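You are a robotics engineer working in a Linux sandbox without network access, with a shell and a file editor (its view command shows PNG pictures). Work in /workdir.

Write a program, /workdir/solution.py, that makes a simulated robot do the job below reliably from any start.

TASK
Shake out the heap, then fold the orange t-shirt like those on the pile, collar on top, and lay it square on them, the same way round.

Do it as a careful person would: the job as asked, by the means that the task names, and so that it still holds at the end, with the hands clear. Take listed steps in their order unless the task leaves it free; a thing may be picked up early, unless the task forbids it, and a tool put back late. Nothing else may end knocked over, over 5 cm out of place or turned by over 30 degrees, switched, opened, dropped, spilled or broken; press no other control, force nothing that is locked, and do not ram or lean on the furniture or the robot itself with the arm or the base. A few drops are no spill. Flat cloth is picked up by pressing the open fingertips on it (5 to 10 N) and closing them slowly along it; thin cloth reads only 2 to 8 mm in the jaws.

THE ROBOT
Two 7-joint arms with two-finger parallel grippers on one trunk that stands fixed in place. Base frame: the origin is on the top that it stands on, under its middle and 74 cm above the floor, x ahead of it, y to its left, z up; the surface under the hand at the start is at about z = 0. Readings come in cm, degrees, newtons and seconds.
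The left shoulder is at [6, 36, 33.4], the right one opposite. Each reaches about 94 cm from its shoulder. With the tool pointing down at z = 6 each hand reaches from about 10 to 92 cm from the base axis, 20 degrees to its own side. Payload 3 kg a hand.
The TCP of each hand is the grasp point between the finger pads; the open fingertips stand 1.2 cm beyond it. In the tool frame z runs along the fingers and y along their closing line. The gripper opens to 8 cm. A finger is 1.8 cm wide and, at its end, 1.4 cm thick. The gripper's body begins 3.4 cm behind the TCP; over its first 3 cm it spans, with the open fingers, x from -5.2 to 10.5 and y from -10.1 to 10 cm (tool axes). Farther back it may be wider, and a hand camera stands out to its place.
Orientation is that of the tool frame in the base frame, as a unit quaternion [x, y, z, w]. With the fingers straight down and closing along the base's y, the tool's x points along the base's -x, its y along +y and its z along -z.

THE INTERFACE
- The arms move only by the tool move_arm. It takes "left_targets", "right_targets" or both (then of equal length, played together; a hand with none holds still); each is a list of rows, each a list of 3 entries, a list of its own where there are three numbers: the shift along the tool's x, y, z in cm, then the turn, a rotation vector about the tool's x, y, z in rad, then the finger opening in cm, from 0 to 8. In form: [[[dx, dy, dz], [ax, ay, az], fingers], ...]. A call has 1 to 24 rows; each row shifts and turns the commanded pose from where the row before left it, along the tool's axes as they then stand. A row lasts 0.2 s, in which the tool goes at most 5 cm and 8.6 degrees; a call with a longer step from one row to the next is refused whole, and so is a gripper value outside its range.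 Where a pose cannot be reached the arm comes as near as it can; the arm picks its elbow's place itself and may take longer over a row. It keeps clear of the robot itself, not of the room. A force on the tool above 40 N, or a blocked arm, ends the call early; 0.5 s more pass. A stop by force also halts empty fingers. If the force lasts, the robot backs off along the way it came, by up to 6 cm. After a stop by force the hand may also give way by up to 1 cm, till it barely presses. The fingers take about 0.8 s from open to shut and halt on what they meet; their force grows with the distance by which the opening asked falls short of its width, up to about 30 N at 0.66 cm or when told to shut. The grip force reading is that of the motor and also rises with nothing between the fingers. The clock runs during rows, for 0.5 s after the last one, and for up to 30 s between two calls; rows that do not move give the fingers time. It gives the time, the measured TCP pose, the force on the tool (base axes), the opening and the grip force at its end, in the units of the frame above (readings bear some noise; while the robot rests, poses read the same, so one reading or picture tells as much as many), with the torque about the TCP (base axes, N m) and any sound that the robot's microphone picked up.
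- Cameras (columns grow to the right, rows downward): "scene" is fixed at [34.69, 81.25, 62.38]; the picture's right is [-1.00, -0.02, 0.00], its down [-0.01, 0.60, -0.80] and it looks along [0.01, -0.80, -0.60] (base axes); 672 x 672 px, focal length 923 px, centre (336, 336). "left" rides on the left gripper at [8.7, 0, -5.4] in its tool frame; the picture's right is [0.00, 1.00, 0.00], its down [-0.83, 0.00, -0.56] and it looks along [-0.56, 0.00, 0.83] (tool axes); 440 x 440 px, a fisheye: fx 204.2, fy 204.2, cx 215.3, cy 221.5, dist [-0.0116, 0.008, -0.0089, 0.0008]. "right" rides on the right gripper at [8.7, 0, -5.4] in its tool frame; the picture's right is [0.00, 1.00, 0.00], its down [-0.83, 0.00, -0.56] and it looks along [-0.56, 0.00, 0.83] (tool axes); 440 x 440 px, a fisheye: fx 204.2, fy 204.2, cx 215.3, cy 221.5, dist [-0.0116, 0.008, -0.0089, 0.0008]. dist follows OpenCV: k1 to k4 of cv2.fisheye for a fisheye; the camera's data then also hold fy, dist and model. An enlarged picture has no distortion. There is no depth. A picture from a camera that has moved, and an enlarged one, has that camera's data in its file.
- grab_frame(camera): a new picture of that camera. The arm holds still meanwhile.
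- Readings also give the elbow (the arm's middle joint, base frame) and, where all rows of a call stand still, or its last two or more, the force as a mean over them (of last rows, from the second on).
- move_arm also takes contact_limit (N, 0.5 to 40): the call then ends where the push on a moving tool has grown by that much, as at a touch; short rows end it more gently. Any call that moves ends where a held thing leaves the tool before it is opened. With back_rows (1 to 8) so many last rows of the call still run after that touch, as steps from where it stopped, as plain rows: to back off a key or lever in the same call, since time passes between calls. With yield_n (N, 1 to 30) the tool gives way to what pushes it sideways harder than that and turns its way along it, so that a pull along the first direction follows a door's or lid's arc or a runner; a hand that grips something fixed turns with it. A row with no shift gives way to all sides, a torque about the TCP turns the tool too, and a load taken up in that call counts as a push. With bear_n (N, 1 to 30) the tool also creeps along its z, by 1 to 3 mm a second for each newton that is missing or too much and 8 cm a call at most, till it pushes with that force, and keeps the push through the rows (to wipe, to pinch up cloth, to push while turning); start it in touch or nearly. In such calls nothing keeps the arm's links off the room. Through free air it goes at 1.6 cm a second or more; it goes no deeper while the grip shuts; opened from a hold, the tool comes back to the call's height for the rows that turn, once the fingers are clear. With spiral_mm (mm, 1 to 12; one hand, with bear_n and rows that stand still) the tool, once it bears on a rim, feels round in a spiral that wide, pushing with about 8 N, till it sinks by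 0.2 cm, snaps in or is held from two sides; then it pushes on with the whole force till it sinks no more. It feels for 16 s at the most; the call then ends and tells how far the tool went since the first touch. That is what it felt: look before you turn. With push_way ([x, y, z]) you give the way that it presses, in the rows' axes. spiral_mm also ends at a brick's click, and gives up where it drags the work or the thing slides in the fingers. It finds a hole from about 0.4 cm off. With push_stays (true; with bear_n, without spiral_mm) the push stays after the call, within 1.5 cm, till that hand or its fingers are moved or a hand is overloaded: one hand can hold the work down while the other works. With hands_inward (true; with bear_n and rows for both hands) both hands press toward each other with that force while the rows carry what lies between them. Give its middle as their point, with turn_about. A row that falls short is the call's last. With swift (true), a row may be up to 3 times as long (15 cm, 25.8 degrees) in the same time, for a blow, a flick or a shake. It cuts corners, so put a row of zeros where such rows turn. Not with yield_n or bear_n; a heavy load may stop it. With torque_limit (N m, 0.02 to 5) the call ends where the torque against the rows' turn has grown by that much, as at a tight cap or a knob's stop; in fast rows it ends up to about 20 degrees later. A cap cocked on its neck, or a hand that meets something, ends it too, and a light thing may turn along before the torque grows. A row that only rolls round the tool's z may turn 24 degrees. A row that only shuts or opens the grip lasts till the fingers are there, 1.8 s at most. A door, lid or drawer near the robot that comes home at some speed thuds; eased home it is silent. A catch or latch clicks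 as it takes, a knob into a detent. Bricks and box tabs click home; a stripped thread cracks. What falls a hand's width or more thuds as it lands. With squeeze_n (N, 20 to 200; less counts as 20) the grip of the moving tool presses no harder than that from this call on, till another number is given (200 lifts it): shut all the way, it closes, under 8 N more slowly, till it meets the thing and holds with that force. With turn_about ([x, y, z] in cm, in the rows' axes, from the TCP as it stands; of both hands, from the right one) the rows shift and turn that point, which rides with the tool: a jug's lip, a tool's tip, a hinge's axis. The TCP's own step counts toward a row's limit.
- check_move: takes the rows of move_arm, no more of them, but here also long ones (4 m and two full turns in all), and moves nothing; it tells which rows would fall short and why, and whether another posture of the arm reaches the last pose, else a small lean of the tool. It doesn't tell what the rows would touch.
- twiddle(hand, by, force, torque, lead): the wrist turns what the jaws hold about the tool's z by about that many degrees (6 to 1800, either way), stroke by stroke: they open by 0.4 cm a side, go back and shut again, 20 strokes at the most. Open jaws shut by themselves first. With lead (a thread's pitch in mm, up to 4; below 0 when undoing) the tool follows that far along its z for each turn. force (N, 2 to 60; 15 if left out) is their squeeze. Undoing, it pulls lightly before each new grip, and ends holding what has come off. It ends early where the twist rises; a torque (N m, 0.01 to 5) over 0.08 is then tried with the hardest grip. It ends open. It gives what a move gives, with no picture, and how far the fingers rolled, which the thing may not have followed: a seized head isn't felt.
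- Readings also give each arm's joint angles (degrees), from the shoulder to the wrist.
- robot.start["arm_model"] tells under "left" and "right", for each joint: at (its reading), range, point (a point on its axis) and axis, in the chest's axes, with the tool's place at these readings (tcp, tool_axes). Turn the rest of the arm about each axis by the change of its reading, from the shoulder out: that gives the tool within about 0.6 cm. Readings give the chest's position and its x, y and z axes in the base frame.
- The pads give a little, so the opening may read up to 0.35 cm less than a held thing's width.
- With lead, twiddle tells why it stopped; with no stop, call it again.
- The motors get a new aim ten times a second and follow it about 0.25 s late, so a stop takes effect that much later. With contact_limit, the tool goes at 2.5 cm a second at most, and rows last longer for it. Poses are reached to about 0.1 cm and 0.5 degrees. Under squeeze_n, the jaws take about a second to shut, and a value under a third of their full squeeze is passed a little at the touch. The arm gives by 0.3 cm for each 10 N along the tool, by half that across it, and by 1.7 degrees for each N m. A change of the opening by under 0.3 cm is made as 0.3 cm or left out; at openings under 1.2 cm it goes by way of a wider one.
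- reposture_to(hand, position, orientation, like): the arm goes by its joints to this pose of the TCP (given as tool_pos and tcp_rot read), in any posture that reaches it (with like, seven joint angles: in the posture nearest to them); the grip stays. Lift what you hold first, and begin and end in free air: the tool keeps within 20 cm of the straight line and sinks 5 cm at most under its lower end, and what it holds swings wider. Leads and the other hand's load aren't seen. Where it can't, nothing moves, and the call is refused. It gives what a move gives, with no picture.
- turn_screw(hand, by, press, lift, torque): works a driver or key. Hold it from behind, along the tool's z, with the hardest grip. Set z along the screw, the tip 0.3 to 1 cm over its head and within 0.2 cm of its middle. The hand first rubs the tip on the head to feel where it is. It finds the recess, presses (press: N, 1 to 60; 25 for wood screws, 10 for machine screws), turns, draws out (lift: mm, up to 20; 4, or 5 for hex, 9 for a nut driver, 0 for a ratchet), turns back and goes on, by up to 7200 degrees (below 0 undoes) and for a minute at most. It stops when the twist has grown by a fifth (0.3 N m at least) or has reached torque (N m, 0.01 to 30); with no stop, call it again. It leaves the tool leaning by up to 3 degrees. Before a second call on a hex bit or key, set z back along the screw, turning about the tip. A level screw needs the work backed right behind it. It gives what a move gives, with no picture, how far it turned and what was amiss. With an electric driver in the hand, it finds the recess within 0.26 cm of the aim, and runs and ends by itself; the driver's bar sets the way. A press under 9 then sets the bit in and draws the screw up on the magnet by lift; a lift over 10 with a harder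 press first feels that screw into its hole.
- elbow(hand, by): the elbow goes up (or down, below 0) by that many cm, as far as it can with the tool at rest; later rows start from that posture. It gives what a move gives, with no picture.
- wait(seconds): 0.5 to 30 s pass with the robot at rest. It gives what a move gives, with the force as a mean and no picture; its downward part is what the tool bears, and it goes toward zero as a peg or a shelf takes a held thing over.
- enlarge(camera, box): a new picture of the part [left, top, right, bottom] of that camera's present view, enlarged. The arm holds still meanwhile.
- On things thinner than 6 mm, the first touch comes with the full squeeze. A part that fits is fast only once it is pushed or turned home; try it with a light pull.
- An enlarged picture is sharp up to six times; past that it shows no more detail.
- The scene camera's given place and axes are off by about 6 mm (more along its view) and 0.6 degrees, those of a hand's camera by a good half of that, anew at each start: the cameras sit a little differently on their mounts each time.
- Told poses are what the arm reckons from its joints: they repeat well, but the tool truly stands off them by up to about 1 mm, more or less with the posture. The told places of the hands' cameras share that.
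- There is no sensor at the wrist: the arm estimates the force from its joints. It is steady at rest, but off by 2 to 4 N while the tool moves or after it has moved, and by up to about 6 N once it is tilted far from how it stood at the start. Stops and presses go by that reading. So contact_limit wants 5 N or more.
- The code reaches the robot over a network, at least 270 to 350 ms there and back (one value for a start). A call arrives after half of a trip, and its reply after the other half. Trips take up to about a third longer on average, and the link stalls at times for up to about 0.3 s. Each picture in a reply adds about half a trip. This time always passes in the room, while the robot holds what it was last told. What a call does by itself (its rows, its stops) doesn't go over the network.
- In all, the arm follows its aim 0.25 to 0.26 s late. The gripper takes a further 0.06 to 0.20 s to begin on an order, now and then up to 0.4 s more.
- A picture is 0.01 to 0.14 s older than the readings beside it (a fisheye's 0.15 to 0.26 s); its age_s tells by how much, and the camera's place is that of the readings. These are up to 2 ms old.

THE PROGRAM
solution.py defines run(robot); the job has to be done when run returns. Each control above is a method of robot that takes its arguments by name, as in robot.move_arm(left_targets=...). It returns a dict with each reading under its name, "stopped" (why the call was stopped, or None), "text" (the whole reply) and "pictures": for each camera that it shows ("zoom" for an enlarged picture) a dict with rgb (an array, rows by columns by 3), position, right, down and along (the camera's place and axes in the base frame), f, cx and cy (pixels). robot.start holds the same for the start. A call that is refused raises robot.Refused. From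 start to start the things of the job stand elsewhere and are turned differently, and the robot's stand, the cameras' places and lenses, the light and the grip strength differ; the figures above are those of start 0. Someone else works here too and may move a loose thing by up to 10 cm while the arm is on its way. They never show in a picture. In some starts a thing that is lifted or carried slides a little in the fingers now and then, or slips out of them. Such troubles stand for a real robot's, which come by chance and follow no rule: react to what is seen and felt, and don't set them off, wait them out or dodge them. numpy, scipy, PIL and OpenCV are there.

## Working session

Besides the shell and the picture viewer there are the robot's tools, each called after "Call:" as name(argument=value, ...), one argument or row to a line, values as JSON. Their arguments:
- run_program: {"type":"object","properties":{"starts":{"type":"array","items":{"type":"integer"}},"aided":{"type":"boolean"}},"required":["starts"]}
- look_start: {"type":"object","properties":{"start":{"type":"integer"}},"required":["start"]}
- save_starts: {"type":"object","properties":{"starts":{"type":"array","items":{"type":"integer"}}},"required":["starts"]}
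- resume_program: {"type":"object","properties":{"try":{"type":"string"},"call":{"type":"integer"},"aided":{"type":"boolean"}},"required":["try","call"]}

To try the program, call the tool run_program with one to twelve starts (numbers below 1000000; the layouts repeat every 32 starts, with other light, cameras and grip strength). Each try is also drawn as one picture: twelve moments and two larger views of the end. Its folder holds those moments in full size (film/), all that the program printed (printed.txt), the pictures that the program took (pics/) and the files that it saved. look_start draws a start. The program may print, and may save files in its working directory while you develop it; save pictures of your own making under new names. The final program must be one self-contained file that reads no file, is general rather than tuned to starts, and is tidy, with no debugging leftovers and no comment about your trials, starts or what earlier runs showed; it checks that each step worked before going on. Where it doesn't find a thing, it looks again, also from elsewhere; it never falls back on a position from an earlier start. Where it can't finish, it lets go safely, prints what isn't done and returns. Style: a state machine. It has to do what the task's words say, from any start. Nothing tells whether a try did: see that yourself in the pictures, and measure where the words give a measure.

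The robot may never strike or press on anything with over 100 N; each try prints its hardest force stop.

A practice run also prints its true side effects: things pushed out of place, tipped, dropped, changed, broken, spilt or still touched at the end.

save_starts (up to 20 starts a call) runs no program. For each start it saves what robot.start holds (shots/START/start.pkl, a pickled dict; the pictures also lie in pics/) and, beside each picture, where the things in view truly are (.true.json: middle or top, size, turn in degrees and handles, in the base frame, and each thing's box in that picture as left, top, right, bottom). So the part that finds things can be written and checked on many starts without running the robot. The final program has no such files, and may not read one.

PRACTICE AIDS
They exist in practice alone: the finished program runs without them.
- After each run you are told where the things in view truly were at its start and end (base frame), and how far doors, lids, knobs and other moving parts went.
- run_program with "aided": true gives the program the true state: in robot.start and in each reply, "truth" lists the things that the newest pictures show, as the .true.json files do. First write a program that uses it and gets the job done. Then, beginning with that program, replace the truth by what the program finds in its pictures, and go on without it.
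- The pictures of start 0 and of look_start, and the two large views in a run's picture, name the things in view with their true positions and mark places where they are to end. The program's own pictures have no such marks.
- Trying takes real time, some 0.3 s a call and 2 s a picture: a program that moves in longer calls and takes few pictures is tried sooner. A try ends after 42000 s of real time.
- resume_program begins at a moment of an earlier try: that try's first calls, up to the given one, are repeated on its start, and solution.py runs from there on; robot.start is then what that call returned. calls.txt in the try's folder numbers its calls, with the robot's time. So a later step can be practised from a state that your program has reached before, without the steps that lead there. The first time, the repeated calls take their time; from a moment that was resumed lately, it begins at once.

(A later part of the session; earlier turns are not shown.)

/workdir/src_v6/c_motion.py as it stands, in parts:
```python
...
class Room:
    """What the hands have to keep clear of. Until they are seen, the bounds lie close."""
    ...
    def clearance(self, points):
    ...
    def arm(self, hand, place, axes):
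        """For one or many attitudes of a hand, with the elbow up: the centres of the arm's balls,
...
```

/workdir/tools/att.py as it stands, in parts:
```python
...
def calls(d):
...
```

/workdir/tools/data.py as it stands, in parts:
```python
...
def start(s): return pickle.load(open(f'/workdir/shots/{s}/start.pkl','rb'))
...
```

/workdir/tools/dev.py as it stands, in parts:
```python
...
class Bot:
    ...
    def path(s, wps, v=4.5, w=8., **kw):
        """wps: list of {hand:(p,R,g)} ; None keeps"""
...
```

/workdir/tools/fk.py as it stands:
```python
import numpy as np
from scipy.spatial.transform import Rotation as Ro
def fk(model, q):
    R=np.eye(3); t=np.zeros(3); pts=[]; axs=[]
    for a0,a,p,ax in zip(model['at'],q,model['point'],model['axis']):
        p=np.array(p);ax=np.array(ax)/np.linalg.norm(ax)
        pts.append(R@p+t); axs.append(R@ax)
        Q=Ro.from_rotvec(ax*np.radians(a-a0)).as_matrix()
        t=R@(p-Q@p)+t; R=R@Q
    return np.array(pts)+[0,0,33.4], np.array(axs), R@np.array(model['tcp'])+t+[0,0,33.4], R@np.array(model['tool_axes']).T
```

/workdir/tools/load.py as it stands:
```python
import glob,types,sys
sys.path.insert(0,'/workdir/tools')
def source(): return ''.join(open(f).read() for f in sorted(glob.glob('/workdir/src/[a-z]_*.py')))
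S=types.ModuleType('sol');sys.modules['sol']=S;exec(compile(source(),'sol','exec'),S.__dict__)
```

View /workdir/viz/b.png

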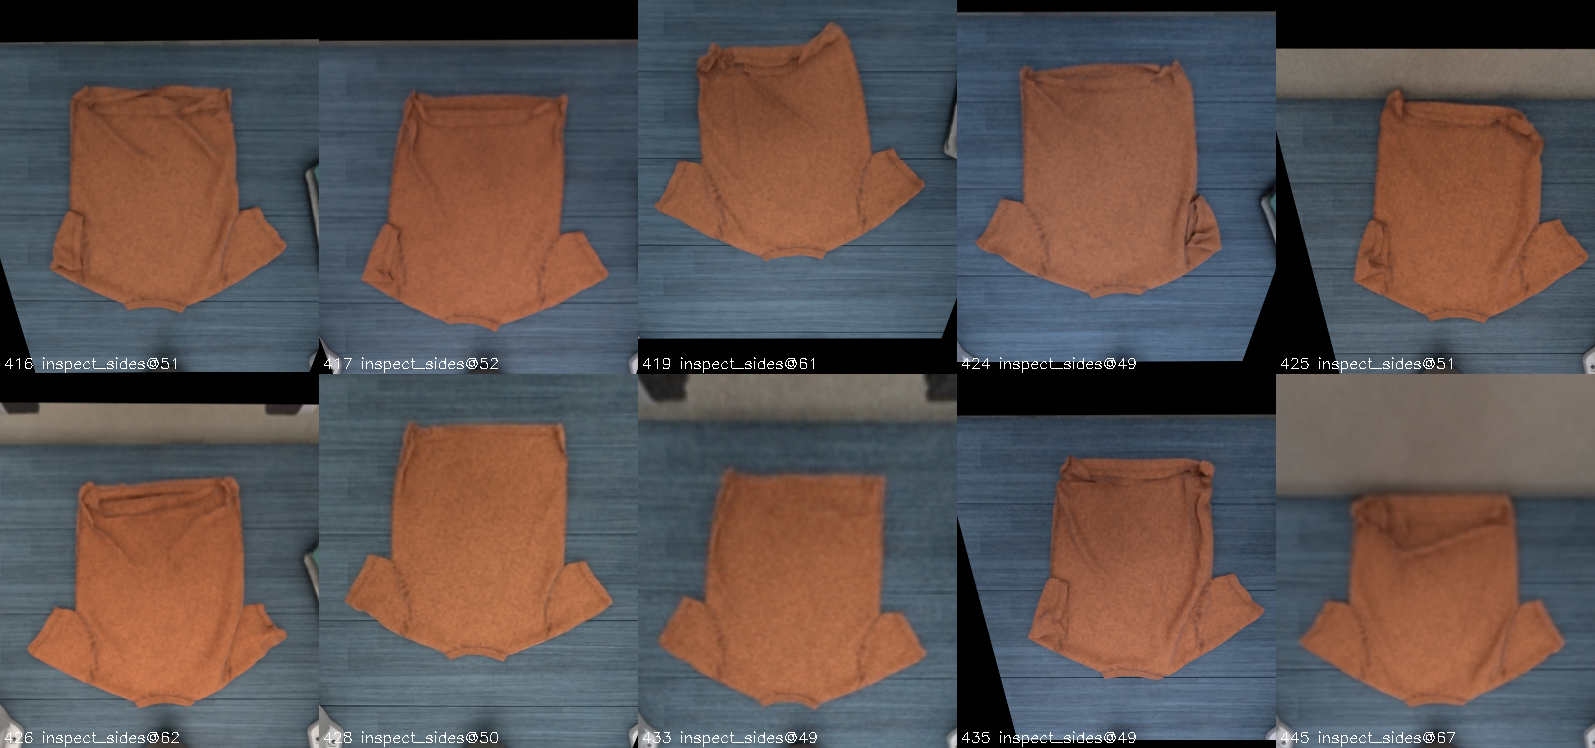

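View /workdir/viz/c.png

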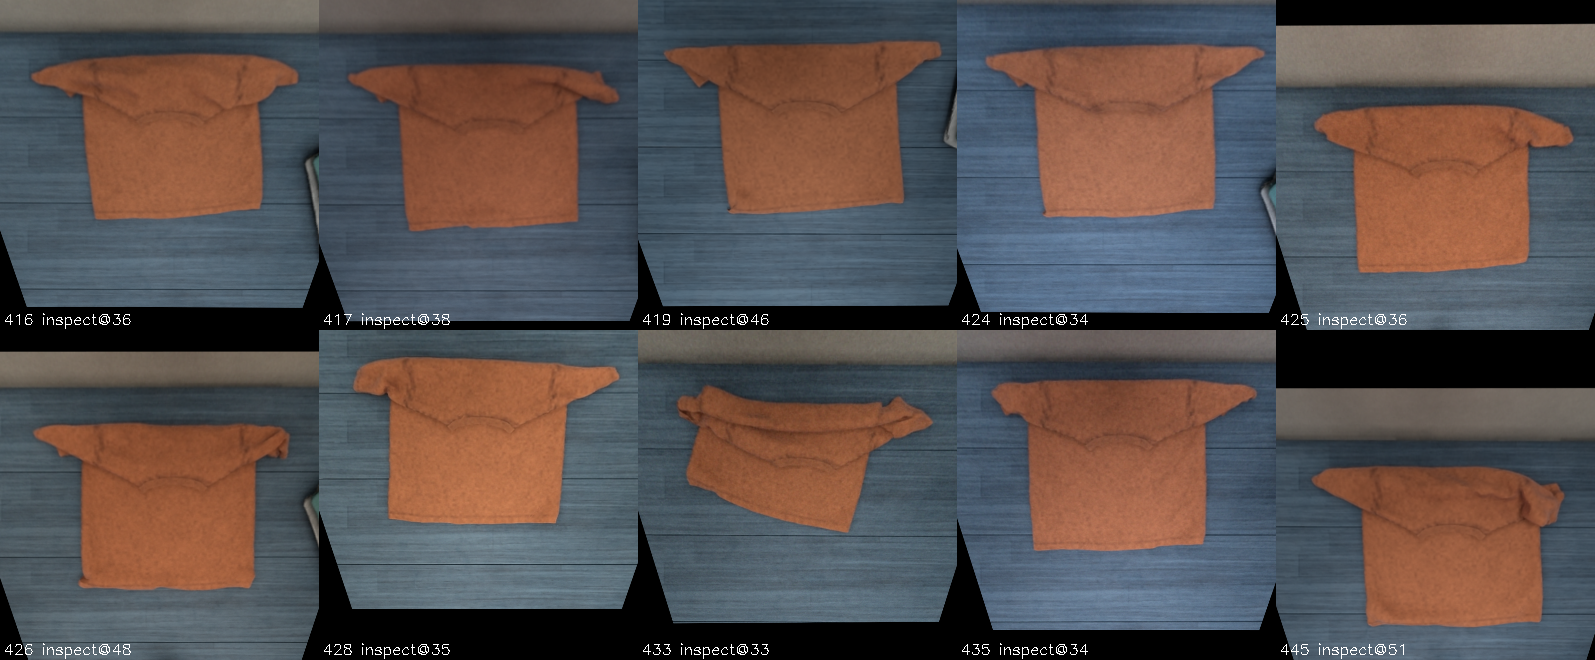

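```bash
cd /workdir; python3 tools/rows.py 027 416 419 426 445 433 420 s=3.6 box=10,76,-32,52 tags=inspect per=5 grid=1; python3 tools/att.py 027 shake_open 416 445 424| cut -c1-200
```

```text
(1422, 1208, 3)
# start416
 25  55.5 n19 (35.4, 23.6,12.9) y -56 l(  9, -4) g4.00 F( 1.4,-1.2, 0.6) | (37.8,-16.4,12.9) y 101 l( -1, -0) g4.00 F(-1.4, 0.5, 0.5)
 26  57.8 n6  (35.8, 23.2, 2.5) y -57 l( 10,-15) g4.00 F( 0.8,-1.6, 1.8) | (37.7,-15.6, 2.6) y 101 l( -4, 20) g4.00 F(-0.8, 0.3, 0.8)
 27  59.3 n3  (35.8, 23.3, 2.2) y -55 l( 10,-15) g4.00 F( 0.8,-1.8, 1.9) | (37.7,-15.8, 2.2) y 101 l( -4, 20) g4.00 F(-0.6, 2.1, 1.5)
 28  65.6 n3  (35.7, 23.5, 1.7) y -55 l(  9,-15) g0.35 F( 0.5,-2.0, 7.6) | (37.8,-16.0, 1.7) y 102 l( -4, 20) g0.48 F(-2.5, 2.4, 7.1)
 29  69.6 n11 (35.9, 20.2,49.8) y -89 l(  1, -1) g0.34 F( 0.4,-0.6,-0.5) | (35.6,-20.0,49.9) y  89 l( -0,  0) g0.48 F(-0.2, 1.7,-0.2)
 30  72.8 n8  (35.6, 20.2,50.0) y -90 l(  1, -0) g0.34 F( 1.0,-0.4, 0.5) | (35.6,-20.3,49.8) y  90 l( -1, -0) g0.48 F( 0.1, 0.5, 0.6)
 31  76.4 n13 (54.7, 20.2, 7.0) y -90 l(-10,-15) g0.34 F( 1.4, 0.1, 0.0) | (54.7,-20.2, 7.1) y  90 l(-10, 15) g0.48 F(-1.5, 1.3,-0.1)
 32  78.5 n6  (54.2, 19.4, 9.9) y -90 l(-10,-15) g3.02 F( 1.7,-1.1,-0.8) | (54.1,-19.5, 9.9) y  90 l(-10, 15) g2.96 F(-1.0, 0.9,-0.5)
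 33  79.8 n2  (54.2, 19.4,15.9) y -89 l(-10,-15) g3.02 F( 2.9,-1.3,-2.6) | (54.1,-19.4,15.9) y  90 l(-10, 15) g2.96 F(-1.2, 0.7, 1.1)
# start424
 22  47.2 n17 (34.8, 24.9,13.1) y -57 l( 15,  0) g4.00 F(-0.5, 0.2,-0.5) | (37.8,-16.5,12.8) y  90 l(  6,  1) g4.00 F( 0.4,-0.1, 0.5)
 23  49.1 n5  (35.0, 24.1, 2.6) y -57 l( 10,-15) g4.00 F( 0.3,-2.0,-1.1) | (37.8,-15.9, 2.5) y  90 l(  0, 15) g4.00 F( 0.8, 0.2, 1.4)
 24  50.6 n3  (34.9, 24.3, 1.8) y -57 l( 10,-16) g4.00 F(-1.5,-1.6, 1.2) | (37.8,-16.0, 2.1) y  90 l( -0, 14) g4.00 F( 1.4,-0.8, 0.7)
 25  56.8 n3  (34.9, 24.4, 1.6) y -57 l( 10,-15) g0.48 F(-3.5,-3.8,23.0) | (37.8,-16.1, 1.6) y  91 l(  0, 15) g0.53 F(-1.0, 1.1,14.6)
 26  60.5 n13 (36.0, 20.7,49.9) y -89 l( -0, -0) g0.48 F( 0.4, 0.1,-1.6) | (35.8,-20.7,50.0) y  90 l( -1, -1) g0.53 F( 1.6,-0.1,-0.4)
 27  63.0 n8  (36.0, 20.9,50.0) y -90 l( -0, -0) g0.48 F(-2.0,-1.4,-0.7) | (36.0,-20.9,50.0) y  90 l( -1, -1) g0.53 F( 0.2, 0.9,-0.5)
 28  66.8 n14 (59.3, 20.8, 7.1) y -90 l( -9,-10) g0.48 F(-1.2,-1.9, 0.9) | (59.4,-20.9, 7.0) y  90 l( -9, 11) g0.50 F( 1.6,-0.4,-1.3)
 29  69.0 n6  (58.7, 20.3, 9.9) y -91 l(-11,-10) g3.05 F(-1.2,-1.5,-0.6) | (58.8,-20.4, 9.9) y  90 l(-10, 10) g3.00 F(-0.6, 0.2, 0.7)
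 30  70.4 n2  (58.9, 20.3,15.9) y -90 l(-10,-10) g3.05 F(-0.9,-0.3, 0.4) | (58.9,-20.4,16.0) y  90 l(-10, 10) g3.00 F( 0.2,-0.9,-0.4)
# start445
 24  53.4 n17 (34.5, 22.4,13.1) y -77 l( 10, -5) g3.97 F( 2.6, 0.6, 0.2) | (30.5,-17.4,12.9) y  95 l(  9,  9) g4.01 F( 1.0,-1.3,-0.9)
 25  55.2 n5  (34.8, 21.8, 2.5) y -76 l(  6,-20) g3.97 F( 1.5, 1.0,-0.3) | (30.5,-16.4, 2.7) y  96 l( -0, 20) g4.01 F(-0.3, 0.2, 2.3)
 26  56.7 n3  (34.7, 22.1, 1.9) y -78 l(  5,-21) g3.97 F( 1.6, 0.4, 1.1) | (30.5,-16.6, 2.3) y  95 l(  0, 20) g4.01 F( 0.5, 0.7, 2.1)
 27  59.5 n3  (34.7, 22.1, 1.7) y -78 l(  5,-21) g0.40 F( 1.8, 0.1, 4.1) | (30.5,-16.8, 1.7) y  95 l( -0, 19) g0.40 F( 0.9, 0.5, 8.3)
 28  62.7 n11 (32.3, 20.1,49.8) y -90 l( -0,  0) g0.38 F( 2.0,-0.3,-0.2) | (31.9,-20.2,49.7) y  89 l( -0,  0) g0.40 F(-0.2, 1.5,-0.9)
 29  65.1 n8  (32.0, 20.2,50.0) y -90 l(  0, -0) g0.38 F( 2.4, 0.2, 0.2) | (32.1,-20.1,50.0) y  90 l(  1,  1) g0.40 F( 1.0, 0.7, 0.3)
 30  69.2 n15 (38.3, 20.3, 6.9) y -90 l(-10,-20) g0.38 F( 3.4, 0.3, 0.5) | (38.2,-20.2, 7.0) y  91 l(-10, 20) g0.38 F( 2.0,-1.4, 0.3)
 31  72.1 n6  (37.7, 19.3, 9.7) y -90 l(-10,-20) g2.98 F( 3.7, 1.7, 1.8) | (37.6,-19.2, 9.8) y  91 l(-10, 20) g2.98 F( 2.7,-0.6,-0.3)
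 32  73.3 n2  (37.8, 19.3,15.8) y -90 l(-10,-20) g2.98 F( 2.5, 0.3, 1.2) | (37.6,-19.2,15.8) y  90 l(-10, 20) g2.98 F( 1.7, 1.5,-0.7)
 37  82.7 n0  (34.1,  0.0,37.9) y   0 l( 10,  0) g7.98 F( 1.9, 1.3, 1.0) | (35.8,-29.0,38.0) y  -1 l( 10,  0) g7.98 F( 0.6, 0.9, 1.0)
 38  85.3 n8  (19.4,  9.9,13.0) y -35 l(  4,-15) g3.97 F( 2.1, 0.7, 0.3) | (40.1,-20.6,12.9) y  -0 l(  5, -0) g3.99 F( 0.0, 0.6, 0.9)
 39  87.2 n5  (19.9,  9.5, 2.5) y -35 l( 15,-10) g3.97 F( 1.0, 1.8, 1.6) | (40.3,-20.5, 2.4) y   0 l(  4, -0) g3.99 F( 1.4,-0.2, 1.8)
 40  88.7 n3  (19.8,  9.5, 2.0) y -34 l( 15,-10) g3.97 F( 1.2, 1.1,-0.8) | (40.3,-20.6, 2.0) y  -1 l(  5,  0) g3.99 F( 1.9, 0.6, 2.2)
 41  94.9 n3  (19.7,  9.6, 1.7) y -33 l( 15,-10) g0.38 F( 3.1,-0.7, 3.3) | (40.4,-20.6, 1.6) y   0 l(  5,  0) g0.36 F( 0.8, 2.8, 7.1)
 42  98.7 n14 (32.1, 18.6,49.8) y -90 l(  0, -0) g0.36 F( 0.8, 2.1,-1.4) | (32.0,-18.7,49.9) y -19 l(  0, -0) g0.36 F( 0.3, 1.0,-0.5)
 43 101.2 n8  (31.9, 18.6,50.0) y -91 l( -0,  0) g0.36 F( 2.1,-0.8,-1.4) | (32.0,-18.6,49.9) y -20 l(  0, -0) g0.36 F( 1.7, 1.2, 1.1)
 44 105.3 n15 (38.2, 18.8, 7.0) y -90 l(-11,-20) g0.36 F( 1.0,-0.3, 0.4) | (38.1,-18.6, 7.0) y -21 l(  5,  5) g0.36 F( 2.2, 0.6, 1.5)
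 45 107.6 n6  (37.5, 17.8, 9.8) y -90 l(-10,-21) g2.96 F( 1.0, 1.3, 1.9) | (38.4,-18.4,10.0) y -20 l(  5,  5) g2.96 F( 1.9, 1.6,-0.6)
 46 108.9 n2  (37.6, 17.8,15.8) y -91 l(-10,-20) g2.96 F( 0.2, 0.2, 0.4) | (38.3,-18.4,15.9) y -20 l(  5,  5) g2.96 F( 0.3, 0.1, 0.5)
```

View /workdir/viz/a.png

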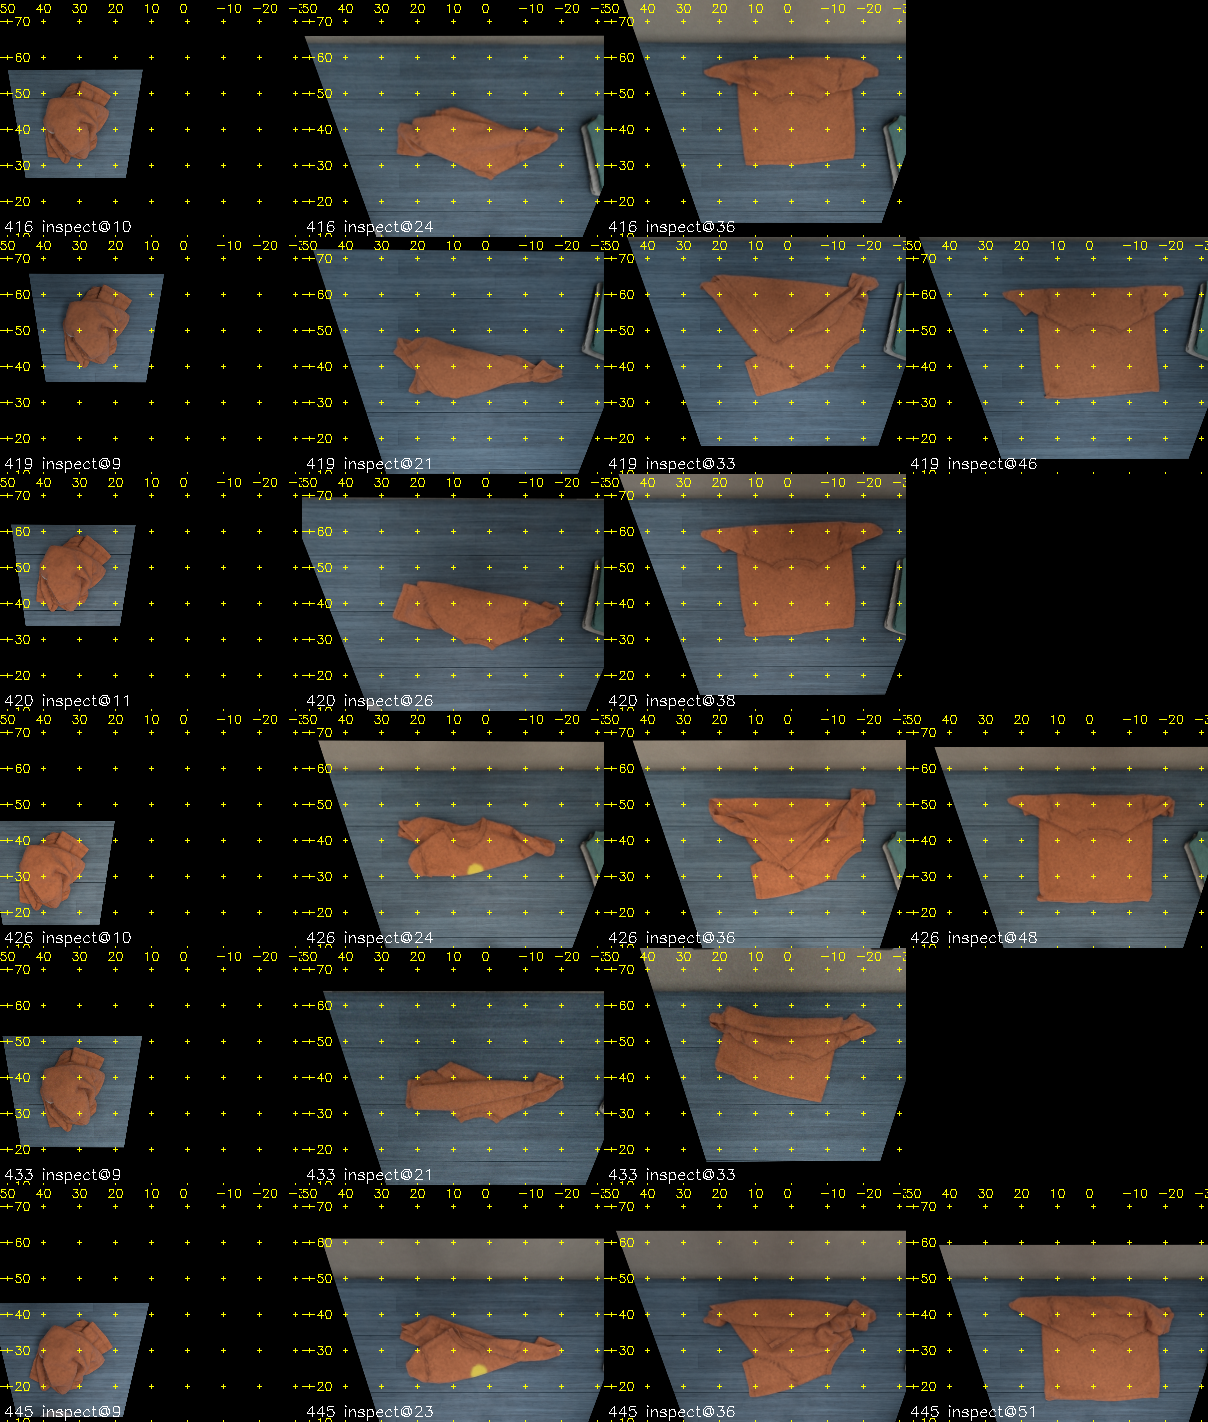

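```bash
cd /workdir; python3 - <<'E'
import pickle
M=pickle.load(open('shots/0/start.pkl','rb'))['arm_model']
for h in M: print(h,M[h]['range'] if 'range' in M[h] else M[h].keys())
E
for s in 437 420 416 424 433 426; do echo $s; grep "turn_over" runs/027_start$s/log.txt | sed -E 's/ F\([^)]*\)//g; s/turn_over move_arm //' | cut -c1-170 | tail -8; done
```

```text
left [[-164.0, 164.0], [-99.0, 99.0], [-164.0, 164.0], [6.0, 174.0], [-164.0, 164.0], [-33.0, 179.0], [-209.0, 119.0]]
right [[-164.0, 164.0], [-99.0, 99.0], [-164.0, 164.0], [6.0, 174.0], [-164.0, 164.0], [-33.0, 179.0], [-209.0, 119.0]]
437
62 t=154.4 n=3 L(45.4,15.8,1.6) g3.5 J(31,26,-4,140,15,24,6) R(42.1,-14.1,1.9) g3.55 J(42,24,-9,143,24,24,18)  
63 t=156.8 n=8 L(45.2,14.2,1.6) g0.43 J(32,26,-3,139,15,25,8) R(42.2,-12.6,1.8) g0.29 J(43,24,-8,142,24,24,20)  
64 t=161.5 n=18 L(28.8,19.1,52.4) g0.42 J(46,-48,-5,132,-4,96,-48) R(28.9,-9.2,52.4) g0.28 J(63,-36,-9,124,-5,92,-34)  
65 t=164.0 n=8 L(29.1,19.3,52.6) g0.43 J(46,-48,-6,131,-5,96,-48) R(29.0,-9.6,52.6) g0.28 J(63,-37,-9,124,-5,92,-35)  
66 t=167.1 n=11 L(8.5,19.5,41.7) g0.43 J(53,-66,15,152,11,109,-31) R(8.6,-9.6,41.5) g0.28 J(71,-60,9,154,9,81,-15)  
67 t=170.6 n=9 L(52.5,18.9,2.3) g0.42 J(25,29,-4,132,-2,26,24) R(52.5,-8.8,2.4) g0.28 J(41,33,-10,124,17,29,17)  
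68 t=174.2 n=6 L(52.8,18.6,5.2) g3.02 J(25,25,-4,132,-3,30,24) R(52.8,-8.8,5.4) g2.98 J(42,29,-12,124,15,32,19)  
69 t=175.6 n=2 L(52.8,18.5,11.3) g3.02 J(25,16,-4,133,-3,38,24) R(52.8,-8.9,11.4) g2.98 J(43,21,-13,126,12,39,21)  
420
40 t=94.7 n=16 L(32.3,11.9,13.0) g3.45 J(53,-6,-10,162,-10,28,-123) R(35.7,-16.4,12.9) g3.51 J(90,-12,-62,161,-15,30,-144)  
41 t=96.8 n=5 L(32.8,12.0,2.5) g3.45 J(46,18,-4,152,28,24,-158) R(36.2,-16.3,2.5) g3.51 J(82,26,-42,149,51,35,-194)  
42 t=98.2 n=3 L(32.7,11.9,1.9) g3.45 J(46,19,-3,152,29,23,-159) R(36.1,-16.2,1.9) g3.51 J(81,27,-41,148,53,35,-195)  
43 t=100.6 n=8 L(32.7,10.4,1.7) g0.21 J(46,20,-2,150,29,23,-158) R(35.8,-14.7,1.7) g0.33 J(81,27,-39,147,53,35,-193)  
44 t=105.1 n=18 L(28.9,14.8,52.6) g0.24 J(42,-42,0,128,0,94,-47) R(28.9,-12.6,52.5) g0.33 J(144,67,-142,123,38,114,-92)  
45 t=107.5 n=8 L(29.0,14.6,52.6) g0.24 J(42,-42,0,128,0,94,-47) R(29.1,-12.9,52.4) g0.33 J(144,67,-143,123,38,114,-92)  
46 t=110.3 n=11 L(10.4,14.6,41.5) g0.24 J(51,-66,18,153,14,96,-32) R(11.4,-12.9,42.3) g0.33 J(164,99,-146,145,43,127,-84)  [('right hand out of reach, approached as far a
47 t=111.3 n=9 L(15.2,14.6,37.0) g0.24 J(48,-62,15,159,10,86,-36) R(12.9,-12.9,40.7) g0.33 J(163,99,-144,148,44,125,-84)  [('right hand out of reach, approached as far as
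416
40 t=103.0 n=3 L(32.3,12.0,2.2) g3.5 J(82,23,-35,150,51,32,-176) R(34.4,-16.5,1.7) g3.46 J(60,20,-21,152,39,26,-183)  
41 t=105.4 n=8 L(32.1,10.4,1.8) g0.19 J(82,24,-33,148,52,32,-175) R(34.2,-14.9,1.7) g0.43 J(60,20,-20,151,40,26,-181)  
42 t=110.1 n=18 L(29.1,16.0,52.5) g0.19 J(68,-46,-16,129,-12,96,-34) R(28.9,-11.5,52.5) g0.42 J(55,-39,-5,126,-3,92,-40)  
43 t=112.6 n=8 L(29.0,15.9,52.5) g0.19 J(69,-46,-16,129,-12,96,-34) R(29.0,-11.5,52.4) g0.42 J(54,-39,-5,126,-3,92,-40)  
44 t=115.8 n=11 L(7.2,16.0,41.5) g0.19 J(74,-62,8,152,5,99,-12) R(7.2,-11.4,41.5) g0.42 J(64,-62,15,153,14,89,-19)  
45 t=118.7 n=9 L(53.7,15.2,2.6) g0.19 J(44,32,-18,126,15,30,15) R(53.7,-10.8,2.7) g0.42 J(35,32,-7,124,12,29,18)  
46 t=125.8 n=6 L(53.9,14.9,5.6) g3.01 J(45,28,-20,127,13,34,16) R(53.9,-10.9,5.5) g3.02 J(36,28,-8,125,11,32,19)  
47 t=127.2 n=2 L(53.9,14.9,11.6) g3.01 J(47,20,-23,128,8,40,19) R(53.9,-10.8,11.6) g3.02 J(36,20,-9,126,9,39,20)  
424
38 t=95.6 n=3 L(31.9,13.2,1.7) g3.47 J(63,20,-18,153,42,25,-173) R(34.2,-15.6,2.0) g3.5 J(77,23,-35,151,50,31,-188)  
39 t=98.0 n=8 L(31.8,11.5,1.7) g0.25 J(63,20,-17,151,42,26,-171) R(33.9,-14.0,1.7) g0.34 J(77,24,-33,150,50,31,-186)  
40 t=102.6 n=18 L(28.7,17.7,52.5) g0.25 J(51,-47,-7,130,-5,96,-44) R(28.9,-10.3,52.5) g0.34 J(69,-39,-14,125,-8,93,-32)  
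41 t=105.0 n=8 L(29.0,17.6,52.5) g0.25 J(52,-46,-8,130,-6,96,-44) R(29.1,-10.2,52.6) g0.34 J(69,-38,-14,125,-8,93,-32)  
42 t=107.9 n=10 L(11.9,17.6,41.4) g0.25 J(56,-62,9,152,7,101,-30) R(11.9,-10.3,41.3) g0.34 J(74,-56,2,152,2,84,-15)  
43 t=110.7 n=9 L(58.2,17.1,2.5) g0.28 J(34,35,-13,120,18,32,7) R(58.4,-9.7,2.8) g0.34 J(47,38,-19,117,25,29,10)  
44 t=112.8 n=6 L(58.4,17.1,5.4) g3.05 J(34,31,-14,120,16,35,8) R(58.3,-9.7,5.6) g3.05 J(49,34,-21,118,23,31,12)  
45 t=114.3 n=2 L(58.4,17.1,11.5) g3.05 J(36,23,-16,122,13,40,11) R(58.3,-9.7,11.6) g3.05 J(51,27,-24,119,18,38,15)  
433
37 t=91.9 n=3 L(43.7,20.1,1.7) g3.49 J(33,23,-8,144,7,24,-180) R(34.7,-7.3,2.1) g3.49 J(75,25,-28,143,54,33,-164)  
38 t=94.2 n=8 L(43.1,18.6,1.6) g0.36 J(34,23,-7,144,7,24,-178) R(34.9,-5.7,1.7) g0.31 J(75,27,-26,141,54,33,-162)  
39 t=98.8 n=18 L(29.0,13.9,52.5) g0.36 J(34,-42,6,128,4,94,-51) R(29.1,-14.1,52.5) g0.3 J(76,-46,-20,128,-14,96,-29)  
40 t=101.1 n=8 L(29.0,13.9,52.5) g0.36 J(34,-42,6,128,4,94,-51) R(29.0,-13.9,52.5) g0.3 J(77,-46,-20,127,-14,96,-29)  
41 t=104.5 n=12 L(7.0,13.9,41.5) g0.36 J(46,-69,25,151,20,100,-33) R(7.0,-13.8,41.6) g0.3 J(82,-61,3,153,3,93,-6)  
42 t=107.2 n=9 L(52.6,13.6,2.7) g0.37 J(13,31,12,127,-17,30,39) R(52.5,-13.4,2.7) g0.31 J(53,34,-24,126,22,32,12)  
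43 t=109.1 n=6 L(52.8,13.4,5.7) g2.96 J(12,27,13,128,-15,34,38) R(52.8,-13.2,5.7) g2.99 J(55,30,-26,127,19,34,14)  
44 t=110.3 n=2 L(52.8,13.4,11.7) g2.96 J(11,19,15,129,-11,40,34) R(52.7,-13.2,11.7) g2.99 J(58,21,-30,128,13,41,18)  
426
52 t=139.9 n=3 L(25.1,14.5,1.9) g3.46 J(72,16,-21,160,51,28,-179) R(25.8,-15.1,2.1) g3.5 J(47,14,-1,161,39,24,-171)  
53 t=142.3 n=8 L(24.9,12.9,1.7) g0.3 J(73,17,-20,158,52,28,-178) R(25.5,-13.5,1.8) g0.33 J(48,15,1,160,39,24,-169)  
54 t=146.7 n=17 L(28.7,16.1,52.6) g0.3 J(55,-45,-8,129,-6,95,-41) R(29.1,-12.6,52.6) g0.33 J(38,-40,5,127,4,93,-49)  
55 t=149.2 n=8 L(29.0,16.3,52.4) g0.3 J(55,-45,-9,130,-7,95,-41) R(29.0,-12.3,52.4) g0.33 J(38,-40,5,127,4,93,-49)  
56 t=152.6 n=12 L(7.0,16.2,41.6) g0.3 J(63,-64,15,152,10,101,-21) R(7.1,-12.2,41.4) g0.33 J(50,-68,23,153,21,93,-30)  
57 t=155.5 n=9 L(49.2,15.6,2.7) g0.26 J(32,26,-6,135,1,25,26) R(49.0,-11.8,2.7) g0.36 J(15,29,13,131,-19,29,44)  
58 t=158.3 n=6 L(49.4,15.5,5.7) g3.0 J(33,22,-6,136,0,29,26) R(49.2,-11.5,5.7) g2.94 J(14,25,15,132,-16,32,42)  
59 t=159.6 n=2 L(49.4,15.4,11.7) g3.0 J(33,13,-7,137,-1,37,27) R(49.1,-11.5,11.6) g2.94 J(12,16,18,133,-11,39,39)  
```

```bash
cd /workdir; cat tools/mock.py; cat tools/mockall.sh; cat tools/sub.py
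```

```text
from load import S;from data import *;from layouts import WALL
import numpy as np,cv2,sys,time
from scipy.spatial.transform import Rotation as Rot
np.set_printoptions(precision=1,suppress=True,linewidth=200)
D=survey()
LEFT={**{i:55 for i in range(32)},4:60,8:60,10:60,21:60,7:65,14:65,18:65,30:65,16:70}
HALF=[(0,.8),(3,.55),(5,0),(6,.7),(13.5,4.3),(23.5,10.5),(19.5,18.3),(15.6,17)]
def flat(L,l=None,r=None):
    side=lambda w:[(v,u) for u,v in HALF]+[(L,15.6)] if w is None else [(v,u) for u,v in HALF[:4]]+[(2.2,w),(L,w)]
    return np.array(side(l)+[(v,-u) for v,u in side(r)[::-1]])
PULL=True
class Mock:
    class Refused(Exception): pass
    def __init__(m,s):
        m.start=start(s);m.s=s;m.r={k:v for k,v in m.start.items() if k not in('pictures','arm_model')};m.rows=0;m.calls=0;m.log=[]
        m.tc={h:S.PlanView(m.start['pictures'][h],0,(22,48,-10,50)).table_colour for h in S.HANDS}
        v=S.PlanView(D[s][1],4,(10,WALL[s]-1,LEFT[s]-132,0),m.tc['right']);m.pile=v.blobs(v.teal(),200)[0].outline
        v=S.PlanView(D[s][1],8,(10,WALL[s]-1,LEFT[s]-132,0),m.tc['right']);m.pot=v.blobs(v.orange(),50)[0].outline
        t=thing(D[s][0],'orange');t0=thing(D[0][3],'orange');v=S.PlanView(D[0][3],.6,(20,64,10,54),S.PlanView(start(0)['pictures']['left'],0,(22,48,-10,50)).table_colour)
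        o=v.blobs(v.orange(),100)[0].outline-t0['centre'][:2];a=np.radians(S.bearing(np.subtract(t['neck'],t['centre']))-S.bearing(np.subtract(t0['neck'],t0['centre'])))
        m.shirt=o@np.array([[np.cos(a),np.sin(a)],[-np.sin(a),np.cos(a)]])+t['centre'][:2];m.z=.6;m.print=False
    def move_arm(m,left_targets=None,right_targets=None,**k):
        if m.job.trail: m.trail=list(m.job.trail)
        m.calls+=1;m.rows+=len(left_targets or right_targets);r=dict(m.r);f=3 if k.get('swift') else 1
        for h,rows in(('left',left_targets),('right',right_targets)):
            if not rows: continue
            assert len(rows)<=24
            p=np.array(r[h+'_tool_pos']);R=Rot.from_quat(r[h+'_tcp_rot'])
            for d,a,g in rows:
                assert np.linalg.norm(d)<=5*f and np.degrees(np.linalg.norm(a))<=8.6*f and 0<=g<=8,(d,a,g)
                p=p+R.apply(d);R=R*Rot.from_rotvec(a)
                if g>.65 and r[h+'_finger_gap']<.65: m.rel[h]=p.copy();m.log.append((m.job.state,'rel',h,p,R))
                r[h+'_finger_gap']=max(g,.6)
            if 'bear_n' in k and g>0: m.log.append((m.job.state,'pin',h,p,R))
            r[h+'_tool_pos']=p.tolist();r[h+'_tcp_rot']=R.as_quat().tolist();r[h+'_elbow']=[0,0,99]
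        r['stopped']=None;m.r=r
        if m.rel: m.script();m.rel={}
        return r
    rel={}
    def script(m):
        st=m.job.state;c=np.mean(list(m.rel.values()),0)[:2]
        if st=='hang': m.shirt=c+np.array([(0,-2),(6,15),(6,32),(0,44),(-4,36),(-7,20)])
        if st=='shake_open':
            x=m.trail[-3]['left'].place[0]+2.5;L=min(31,c[0]+4-x);m.shirt=np.array([x+L,c[1]])+np.array([(0,23),(3,22),(7,15.6),(L,15.6),(L,-15.6),(7,-15.6),(3,-22),(0,-23)])*[-1,1]
        if st=='turn_over':
            x=m.trail[4]['left'].place[0];tip=max(x,c[0]-39.3);m.L=min(43,c[0]+1.5-tip);m.o=np.array([tip,c[1]-1]);m.shirt=m.o+flat(m.L)*[1,1];m.print=False;m.w={};m.T=x
        if st=='fold_hem': m.crew+=' g%.1f %s'%(np.mean([p[0] for s_,k,h,p,R in m.log if s_==st and k=='pin'][-2:])-m.o[0],'END' if abs(m.log[-1][4].as_matrix()[0,1])>.85 else 'side');m.shirt=m.o+flat(21.5,8.4,8.4)
        if st=='fold_side': m.w[m.job.side]=8.3;m.crew=getattr(m,'crew','')+' '+''.join(h[0] for h in sorted(m.rel,key=lambda h:m.rel[h][0]));m.shirt=m.o+flat(m.L,m.w.get('left'),m.w.get('right'))
        if st=='stack': m.shirt=m.pile;m.z=5.7;m.print=True
    def elbow(m,**k): return m.r
    def reposture_to(m,**k): return m.r
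    def wait(m,**k): return m.r
    def render(m,h):
        cam=m.job.arms.camera(h);u,v=np.meshgrid(np.arange(440.),np.arange(440.));x=(u-cam['cx'])/cam['f'];y=(v-cam['cy'])/cam['fy'];d=np.hypot(x,y)+1e-9;th=d*(1+.0116*d*d)
        ray=(np.sin(th)*x/d)[...,None]*cam['right']+(np.sin(th)*y/d)[...,None]*cam['down']+np.cos(th)[...,None]*cam['along']
        hit=lambda z:cam['position'][:2]+ray[...,:2]*((z-cam['position'][2])/np.minimum(ray[...,2],-1e-3))[...,None]
        P=hit(0);im=np.ones((440,440,3));im[(P[...,0]>WALL[m.s])|(P[...,1]>LEFT[m.s])|(P[...,1]<LEFT[m.s]-133)]=(1.52,1.23,1)
        for poly,z,c in((m.pile,4,(1.1,1.33,1.15)),(m.pot,8,(1.3,.65,.4)),(m.shirt,m.z,(1.9,.95,.55))):
            T=cv2.fillPoly(np.zeros((1000,2000),'u1'),[((poly+[0,100])[:,::-1]*10).round().astype('i4')],1);Q=hit(z)
            im[cv2.remap(T,((Q[...,1]+100)*10).astype('f4'),(Q[...,0]*10).astype('f4'),0)>0]=c
        if m.print: im[np.linalg.norm(hit(m.z)-m.job.room.pile.place(-2.7,0),axis=-1)<2]=(2,1.8,.5)
        return dict(cam,rgb=np.clip(im*m.tc[h],0,255).astype('u1'))
    def grab_frame(m,camera): m.calls+=1;return {'pictures':{camera:m.render(camera)}}
    def enlarge(m,camera,box): m.calls+=1;return {'pictures':{'zoom':m.render(camera)}}
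def go(s,verbose=False):
    m=Mock(s);t=time.process_time();m.job=job=S.Job(m);trail=[]
    for n in ('survey', 'inspect', 'hang', 'shake_open', 'turn_over', 'inspect_sides', 'fold_side', 'fold_hem', 'inspect_packet', 'stack', 'check', 'recover', 'give_up'):
        if not hasattr(job,n): continue
        def w(n=n,f=getattr(job,n)):
            job.state=n;trail.append(n[:6])
            if n=='recover' or len(trail)>26: raise KeyError
            return f()
        setattr(job,n,w)
    try: job.run()
    except KeyError: pass
    print(s,'wall',WALL[s],trail[-2:],len(trail),'T %.1f top %.0f,%.0f L %.0f'%(getattr(m,'T',0),*getattr(m,'o',(0,0)),getattr(m,'L',0)),getattr(m,'crew',''),'rows',m.rows,'calls',m.calls,'cpu %.0f'%(time.process_time()-t),'|',*['%s.%s.%s(%d,%d)'%(st[-4:],k,h[0],*l) for st,k,h,p,R in m.log for z in[-R.as_matrix()[:,2]] for l in[np.round(S.unit(z[:2])*np.degrees(np.arccos(min(z[2],1))))] if np.linalg.norm(l)>22])
    if verbose:
        for st,k,h,p,R in m.log: M=R.as_matrix();print('   ',st,k,h,p,'cam dir',M[:2,0],'lean',S.unit(-M[:2,2])*np.degrees(np.arccos(min(-M[2,2],1))))
if __name__=='__main__':
    ss=[int(a) for a in sys.argv[1:]] or range(32)
    for s in ss: go(s,len(ss)==1)
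cd /workdir/tools; (OMP_NUM_THREADS=1 python3 mock.py $(seq 0 15) > /tmp/m1.txt 2>&1 &  OMP_NUM_THREADS=1 python3 mock.py $(seq 16 31) > /tmp/m2.txt 2>&1; wait); cat /tmp/m1.txt /tmp/m2.txt | grep -v "^The shirt lies" | cut -c1-${1:-330}
def sub(f,a,b,n=1):
    s=open(f).read(); assert s.count(a)>=1,(f,a); assert n==0 or s.count(a)==n,(f,a,s.count(a)); open(f,'w').write(s.replace(a,b))
def between(f,a,b,new):
    s=open(f).read(); i=s.index(a); j=s.index(b,i); open(f,'w').write(s[:i]+new+s[j:])
A,B,C,D=['/workdir/src/'+n+'.py' for n in ('a_base','b_vision','c_motion','d_task')]
```

```bash
cd /workdir; cut -c1-200 runs/027_start437/notes.txt | tail -42; python3 tools/rows.py 027 437 s=5 box=4,72,-28,36 skip=2 per=5 grid=0 flow=1
```

```text
== survey call 0 t 0 real 0
   open 0.21 top 10.6 neck [44.6, 39.6, 0.2]
== inspect call 6 t 5.8 real 18
   open 0.21 top 10.6 neck [44.6, 39.6, 0.2]
== hang call 9 t 10.0 real 29
== inspect call 18 t 35.6 real 830
   ends ([[ 35.3,  28.2],
       [ 38.6, -16.6]])
   open 0.36 top 5.0 neck [29.0, 7.1, 0.2]
== shake_open call 21 t 39.2 real 845
== inspect call 30 t 66.7 real 1484
   hem Hem(middle=([31.6,  1.3]), up=([1., 0.]), width=(30.99), error=(0.65), length=43.0)
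   open 0.69 top 3.3 neck [49.0, 1.2, 0.6]
== turn_over call 33 t 71.3 real 1502
   TROUBLE a hand did not get to its place
== recover call 41 t 101.4 real 1894
== inspect call 45 t 111.8 real 2227
   hem Hem(middle=([45.6,  0.9]), up=([-1. ,  0.1]), width=(31.75), error=(3.49), length=43.0)
   open 0.38 top 4.7 neck [33.1, 3.7, 0.2]
== turn_over call 55 t 130.0 real 2284
   spread Spread(top=([13.2,  4.9]), down=([1., 0.]), length=43.0, collar_shows=False)
== inspect_sides call 69 t 175.6 real 2885
   spread Spread(top=([29.6,  6.5]), down=([ 1. , -0.1]), length=24.48, collar_shows=True)
   over [array([13.5, 17.9]), array([13.5, 21.9])]
   open 0.54 top 3.5 neck [29.9, 7.0, 1.0]
== hang call 74 t 182.0 real 2908
(340, 960, 3)
```

View /workdir/viz/a.png

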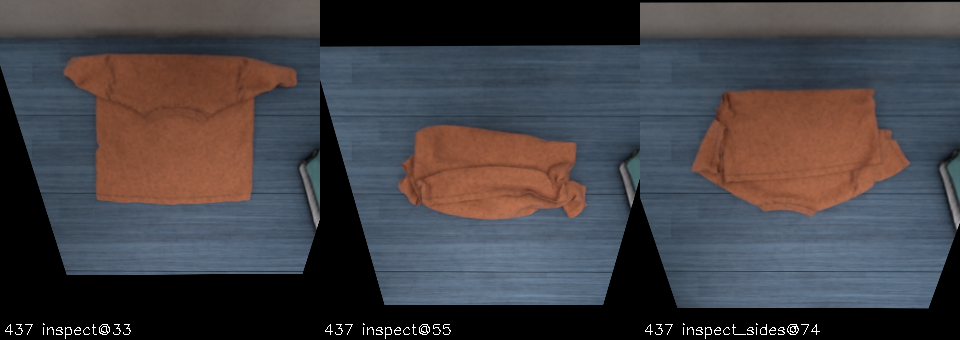

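```bash
cd /workdir; ls runs/027_start428/ runs/027_start428/film | head -60; python3 - <<'E'
import cv2,glob
f=sorted(glob.glob('/workdir/runs/027_start428/film/*'))
ims=[cv2.imread(x) for x in f]
print([i.shape for i in ims])
import numpy as np
t=[cv2.resize(i,(520,int(520*i.shape[0]/i.shape[1]))) for i in ims[3:9]]
cv2.imwrite('/workdir/viz/a.png',np.vstack([np.hstack(t[:3]),np.hstack(t[3:])]))
E
```

```text
runs/027_start428/:
calls.txt
film
film.png
log.txt
notes.txt
pics
pics.pkl
printed.txt
solution.py
state0.pkl
state107.pkl
state110.pkl
state19.pkl
state23.pkl
state32.pkl
state35.pkl
state46.pkl
state50.pkl
state57.pkl
state6.pkl
state60.pkl
state68.pkl
state71.pkl
state78.pkl
state86.pkl
state9.pkl
state90.pkl
state93.pkl
state99.pkl

runs/027_start428/film:
00_0s.png
01_20s.png
02_39s.png
03_55s.png
04_74s.png
05_96s.png
06_120s.png
07_147s.png
08_176s.png
09_198s.png
10_237s.png
11_283s.png
[(400, 640, 3), (400, 640, 3), (400, 640, 3), (400, 640, 3), (400, 640, 3), (400, 640, 3), (400, 640, 3), (400, 640, 3), (400, 640, 3), (400, 640, 3), (400, 640, 3), (400, 640, 3)]
```

View /workdir/viz/a.png

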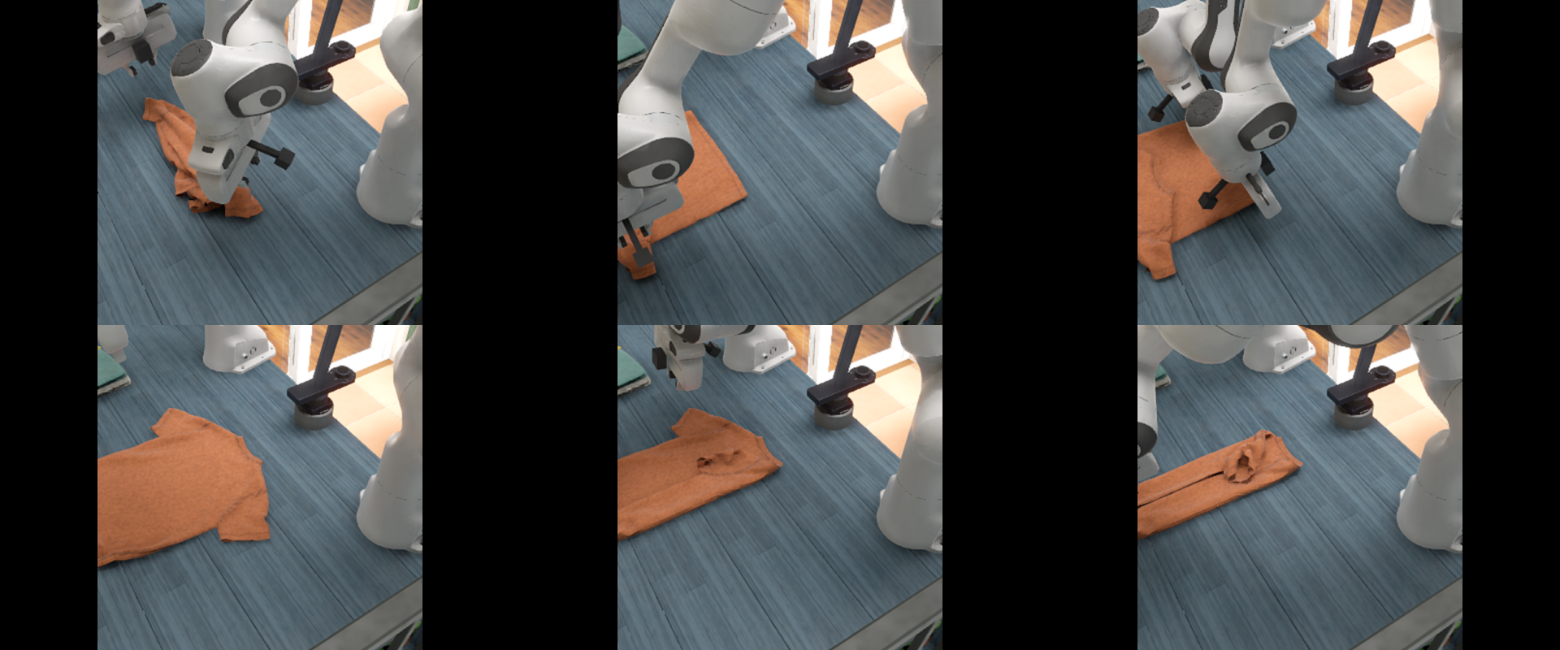

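```bash
cd /workdir; grep -n "^8[4-7] " runs/027_start416/log.txt | cut -c1-260; sed -n 84,88p runs/027_start416/calls.txt | cut -c1-900; python3 - <<'E'
import sys;sys.path.insert(0,'/workdir/tools')
from att import *
import pickle
np.set_printoptions(precision=1,suppress=True,linewidth=200)
st=pickle.load(open('/workdir/runs/027_start416/state82.pkl','rb'));print({k:v for k,v in st['room'].items() if k!='pile'})
o=[o for o in calls('/workdir/runs/027_start416') if o['n']==86][0]
R=S.Room(st['room']['shoulders'],st['room']['wall'],st['room']['left'],st['room']['right'])
B={}
for h in S.HANDS:
    b=R.arm(h,o[h]['p']-[0,0,1.5],o[h]['R'])[0];B[h]=b
    c=R.clearance(b)-S.BALL_RADII;print(h,c, b[:,0].max())
d=S.cdist(B['left'],B['right'])-S.BALLS_APART+1;i=np.unravel_index(np.argsort(d,None)[:5],d.shape);print(i,d[i])
E
```

```text
67:84 fold_hem move_arm t=208.6 n=12 L(56.1,9.4,13.0) g4.9 F(-1.4,-0.9,0.6) J(44,21,-17,126,28,33,-37) R(54.8,-4.2,12.8) g4.99 F(-1.5,0.4,0.3) J(52,24,-23,122,56,41,-152)  
68:85 fold_hem elbow t=209.8 n=0 L(56.1,9.4,13.0) g4.9 F(-1.5,-0.9,0.6) J(44,21,-17,126,28,33,-37) R(54.8,-4.2,12.8) g4.99 F(-1.5,0.5,0.3) J(52,24,-23,122,56,41,-152)  
69:86 fold_hem move_arm t=211.9 n=5 L(56.0,9.8,4.8) g4.9 F(-0.3,-0.8,0.7) J(35,31,-7,124,32,24,-41) R(55.1,-5.1,5.3) g4.99 F(-2.4,0.6,-0.9) J(46,35,-19,116,62,44,-159) stopped in row 5 (right hand): the force on the tool passed its limit at 92 N (the readings 
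70:87 recover move_arm t=213.1 n=1 L(56.1,9.9,5.8) g4.9 F(-0.2,-1.0,0.3) J(35,29,-7,124,31,25,-41) R(55.1,-5.1,6.4) g4.99 F(-1.1,-0.9,0.1) J(46,33,-19,117,60,44,-158)  
84 208.6 s move_arm
85 209.8 s elbow
86 211.9 s move_arm
87 213.1 s move_arm
88 215.7 s move_arm
{'shoulders': {'left': array([ 6. , 36. , 33.4]), 'right': array([  6. , -36. ,  33.4])}, 'wall': 65.66666666666696, 'left': 54.16666666666691, 'right': -77.99999999999937, 'pots': [array([ 42.7, -63.8])]}
left [ 4.9  6.3  4.4  4.   4.5  7.3  6.9  4.   1.7  7.6 12.   2.5  2.4  5.3  5.3  8.4  9.3  5.1  5.6  6.8 15.8 20.6 14.2 12.2] 62.02454328699358
right [ 5.4  6.2  3.2  1.8  1.6  1.4  3.8  5.4  4.7  2.4  1.7  4.4  8.3  1.4  1.6  3.9  0.9  7.4  8.3  7.1 17.  17.   8.7  9.8] 62.767560029609115
(array([22,  5,  5,  5,  9]), array([22, 18, 17,  5, 18])) [3.5 6.3 6.3 6.5 6.6]
```

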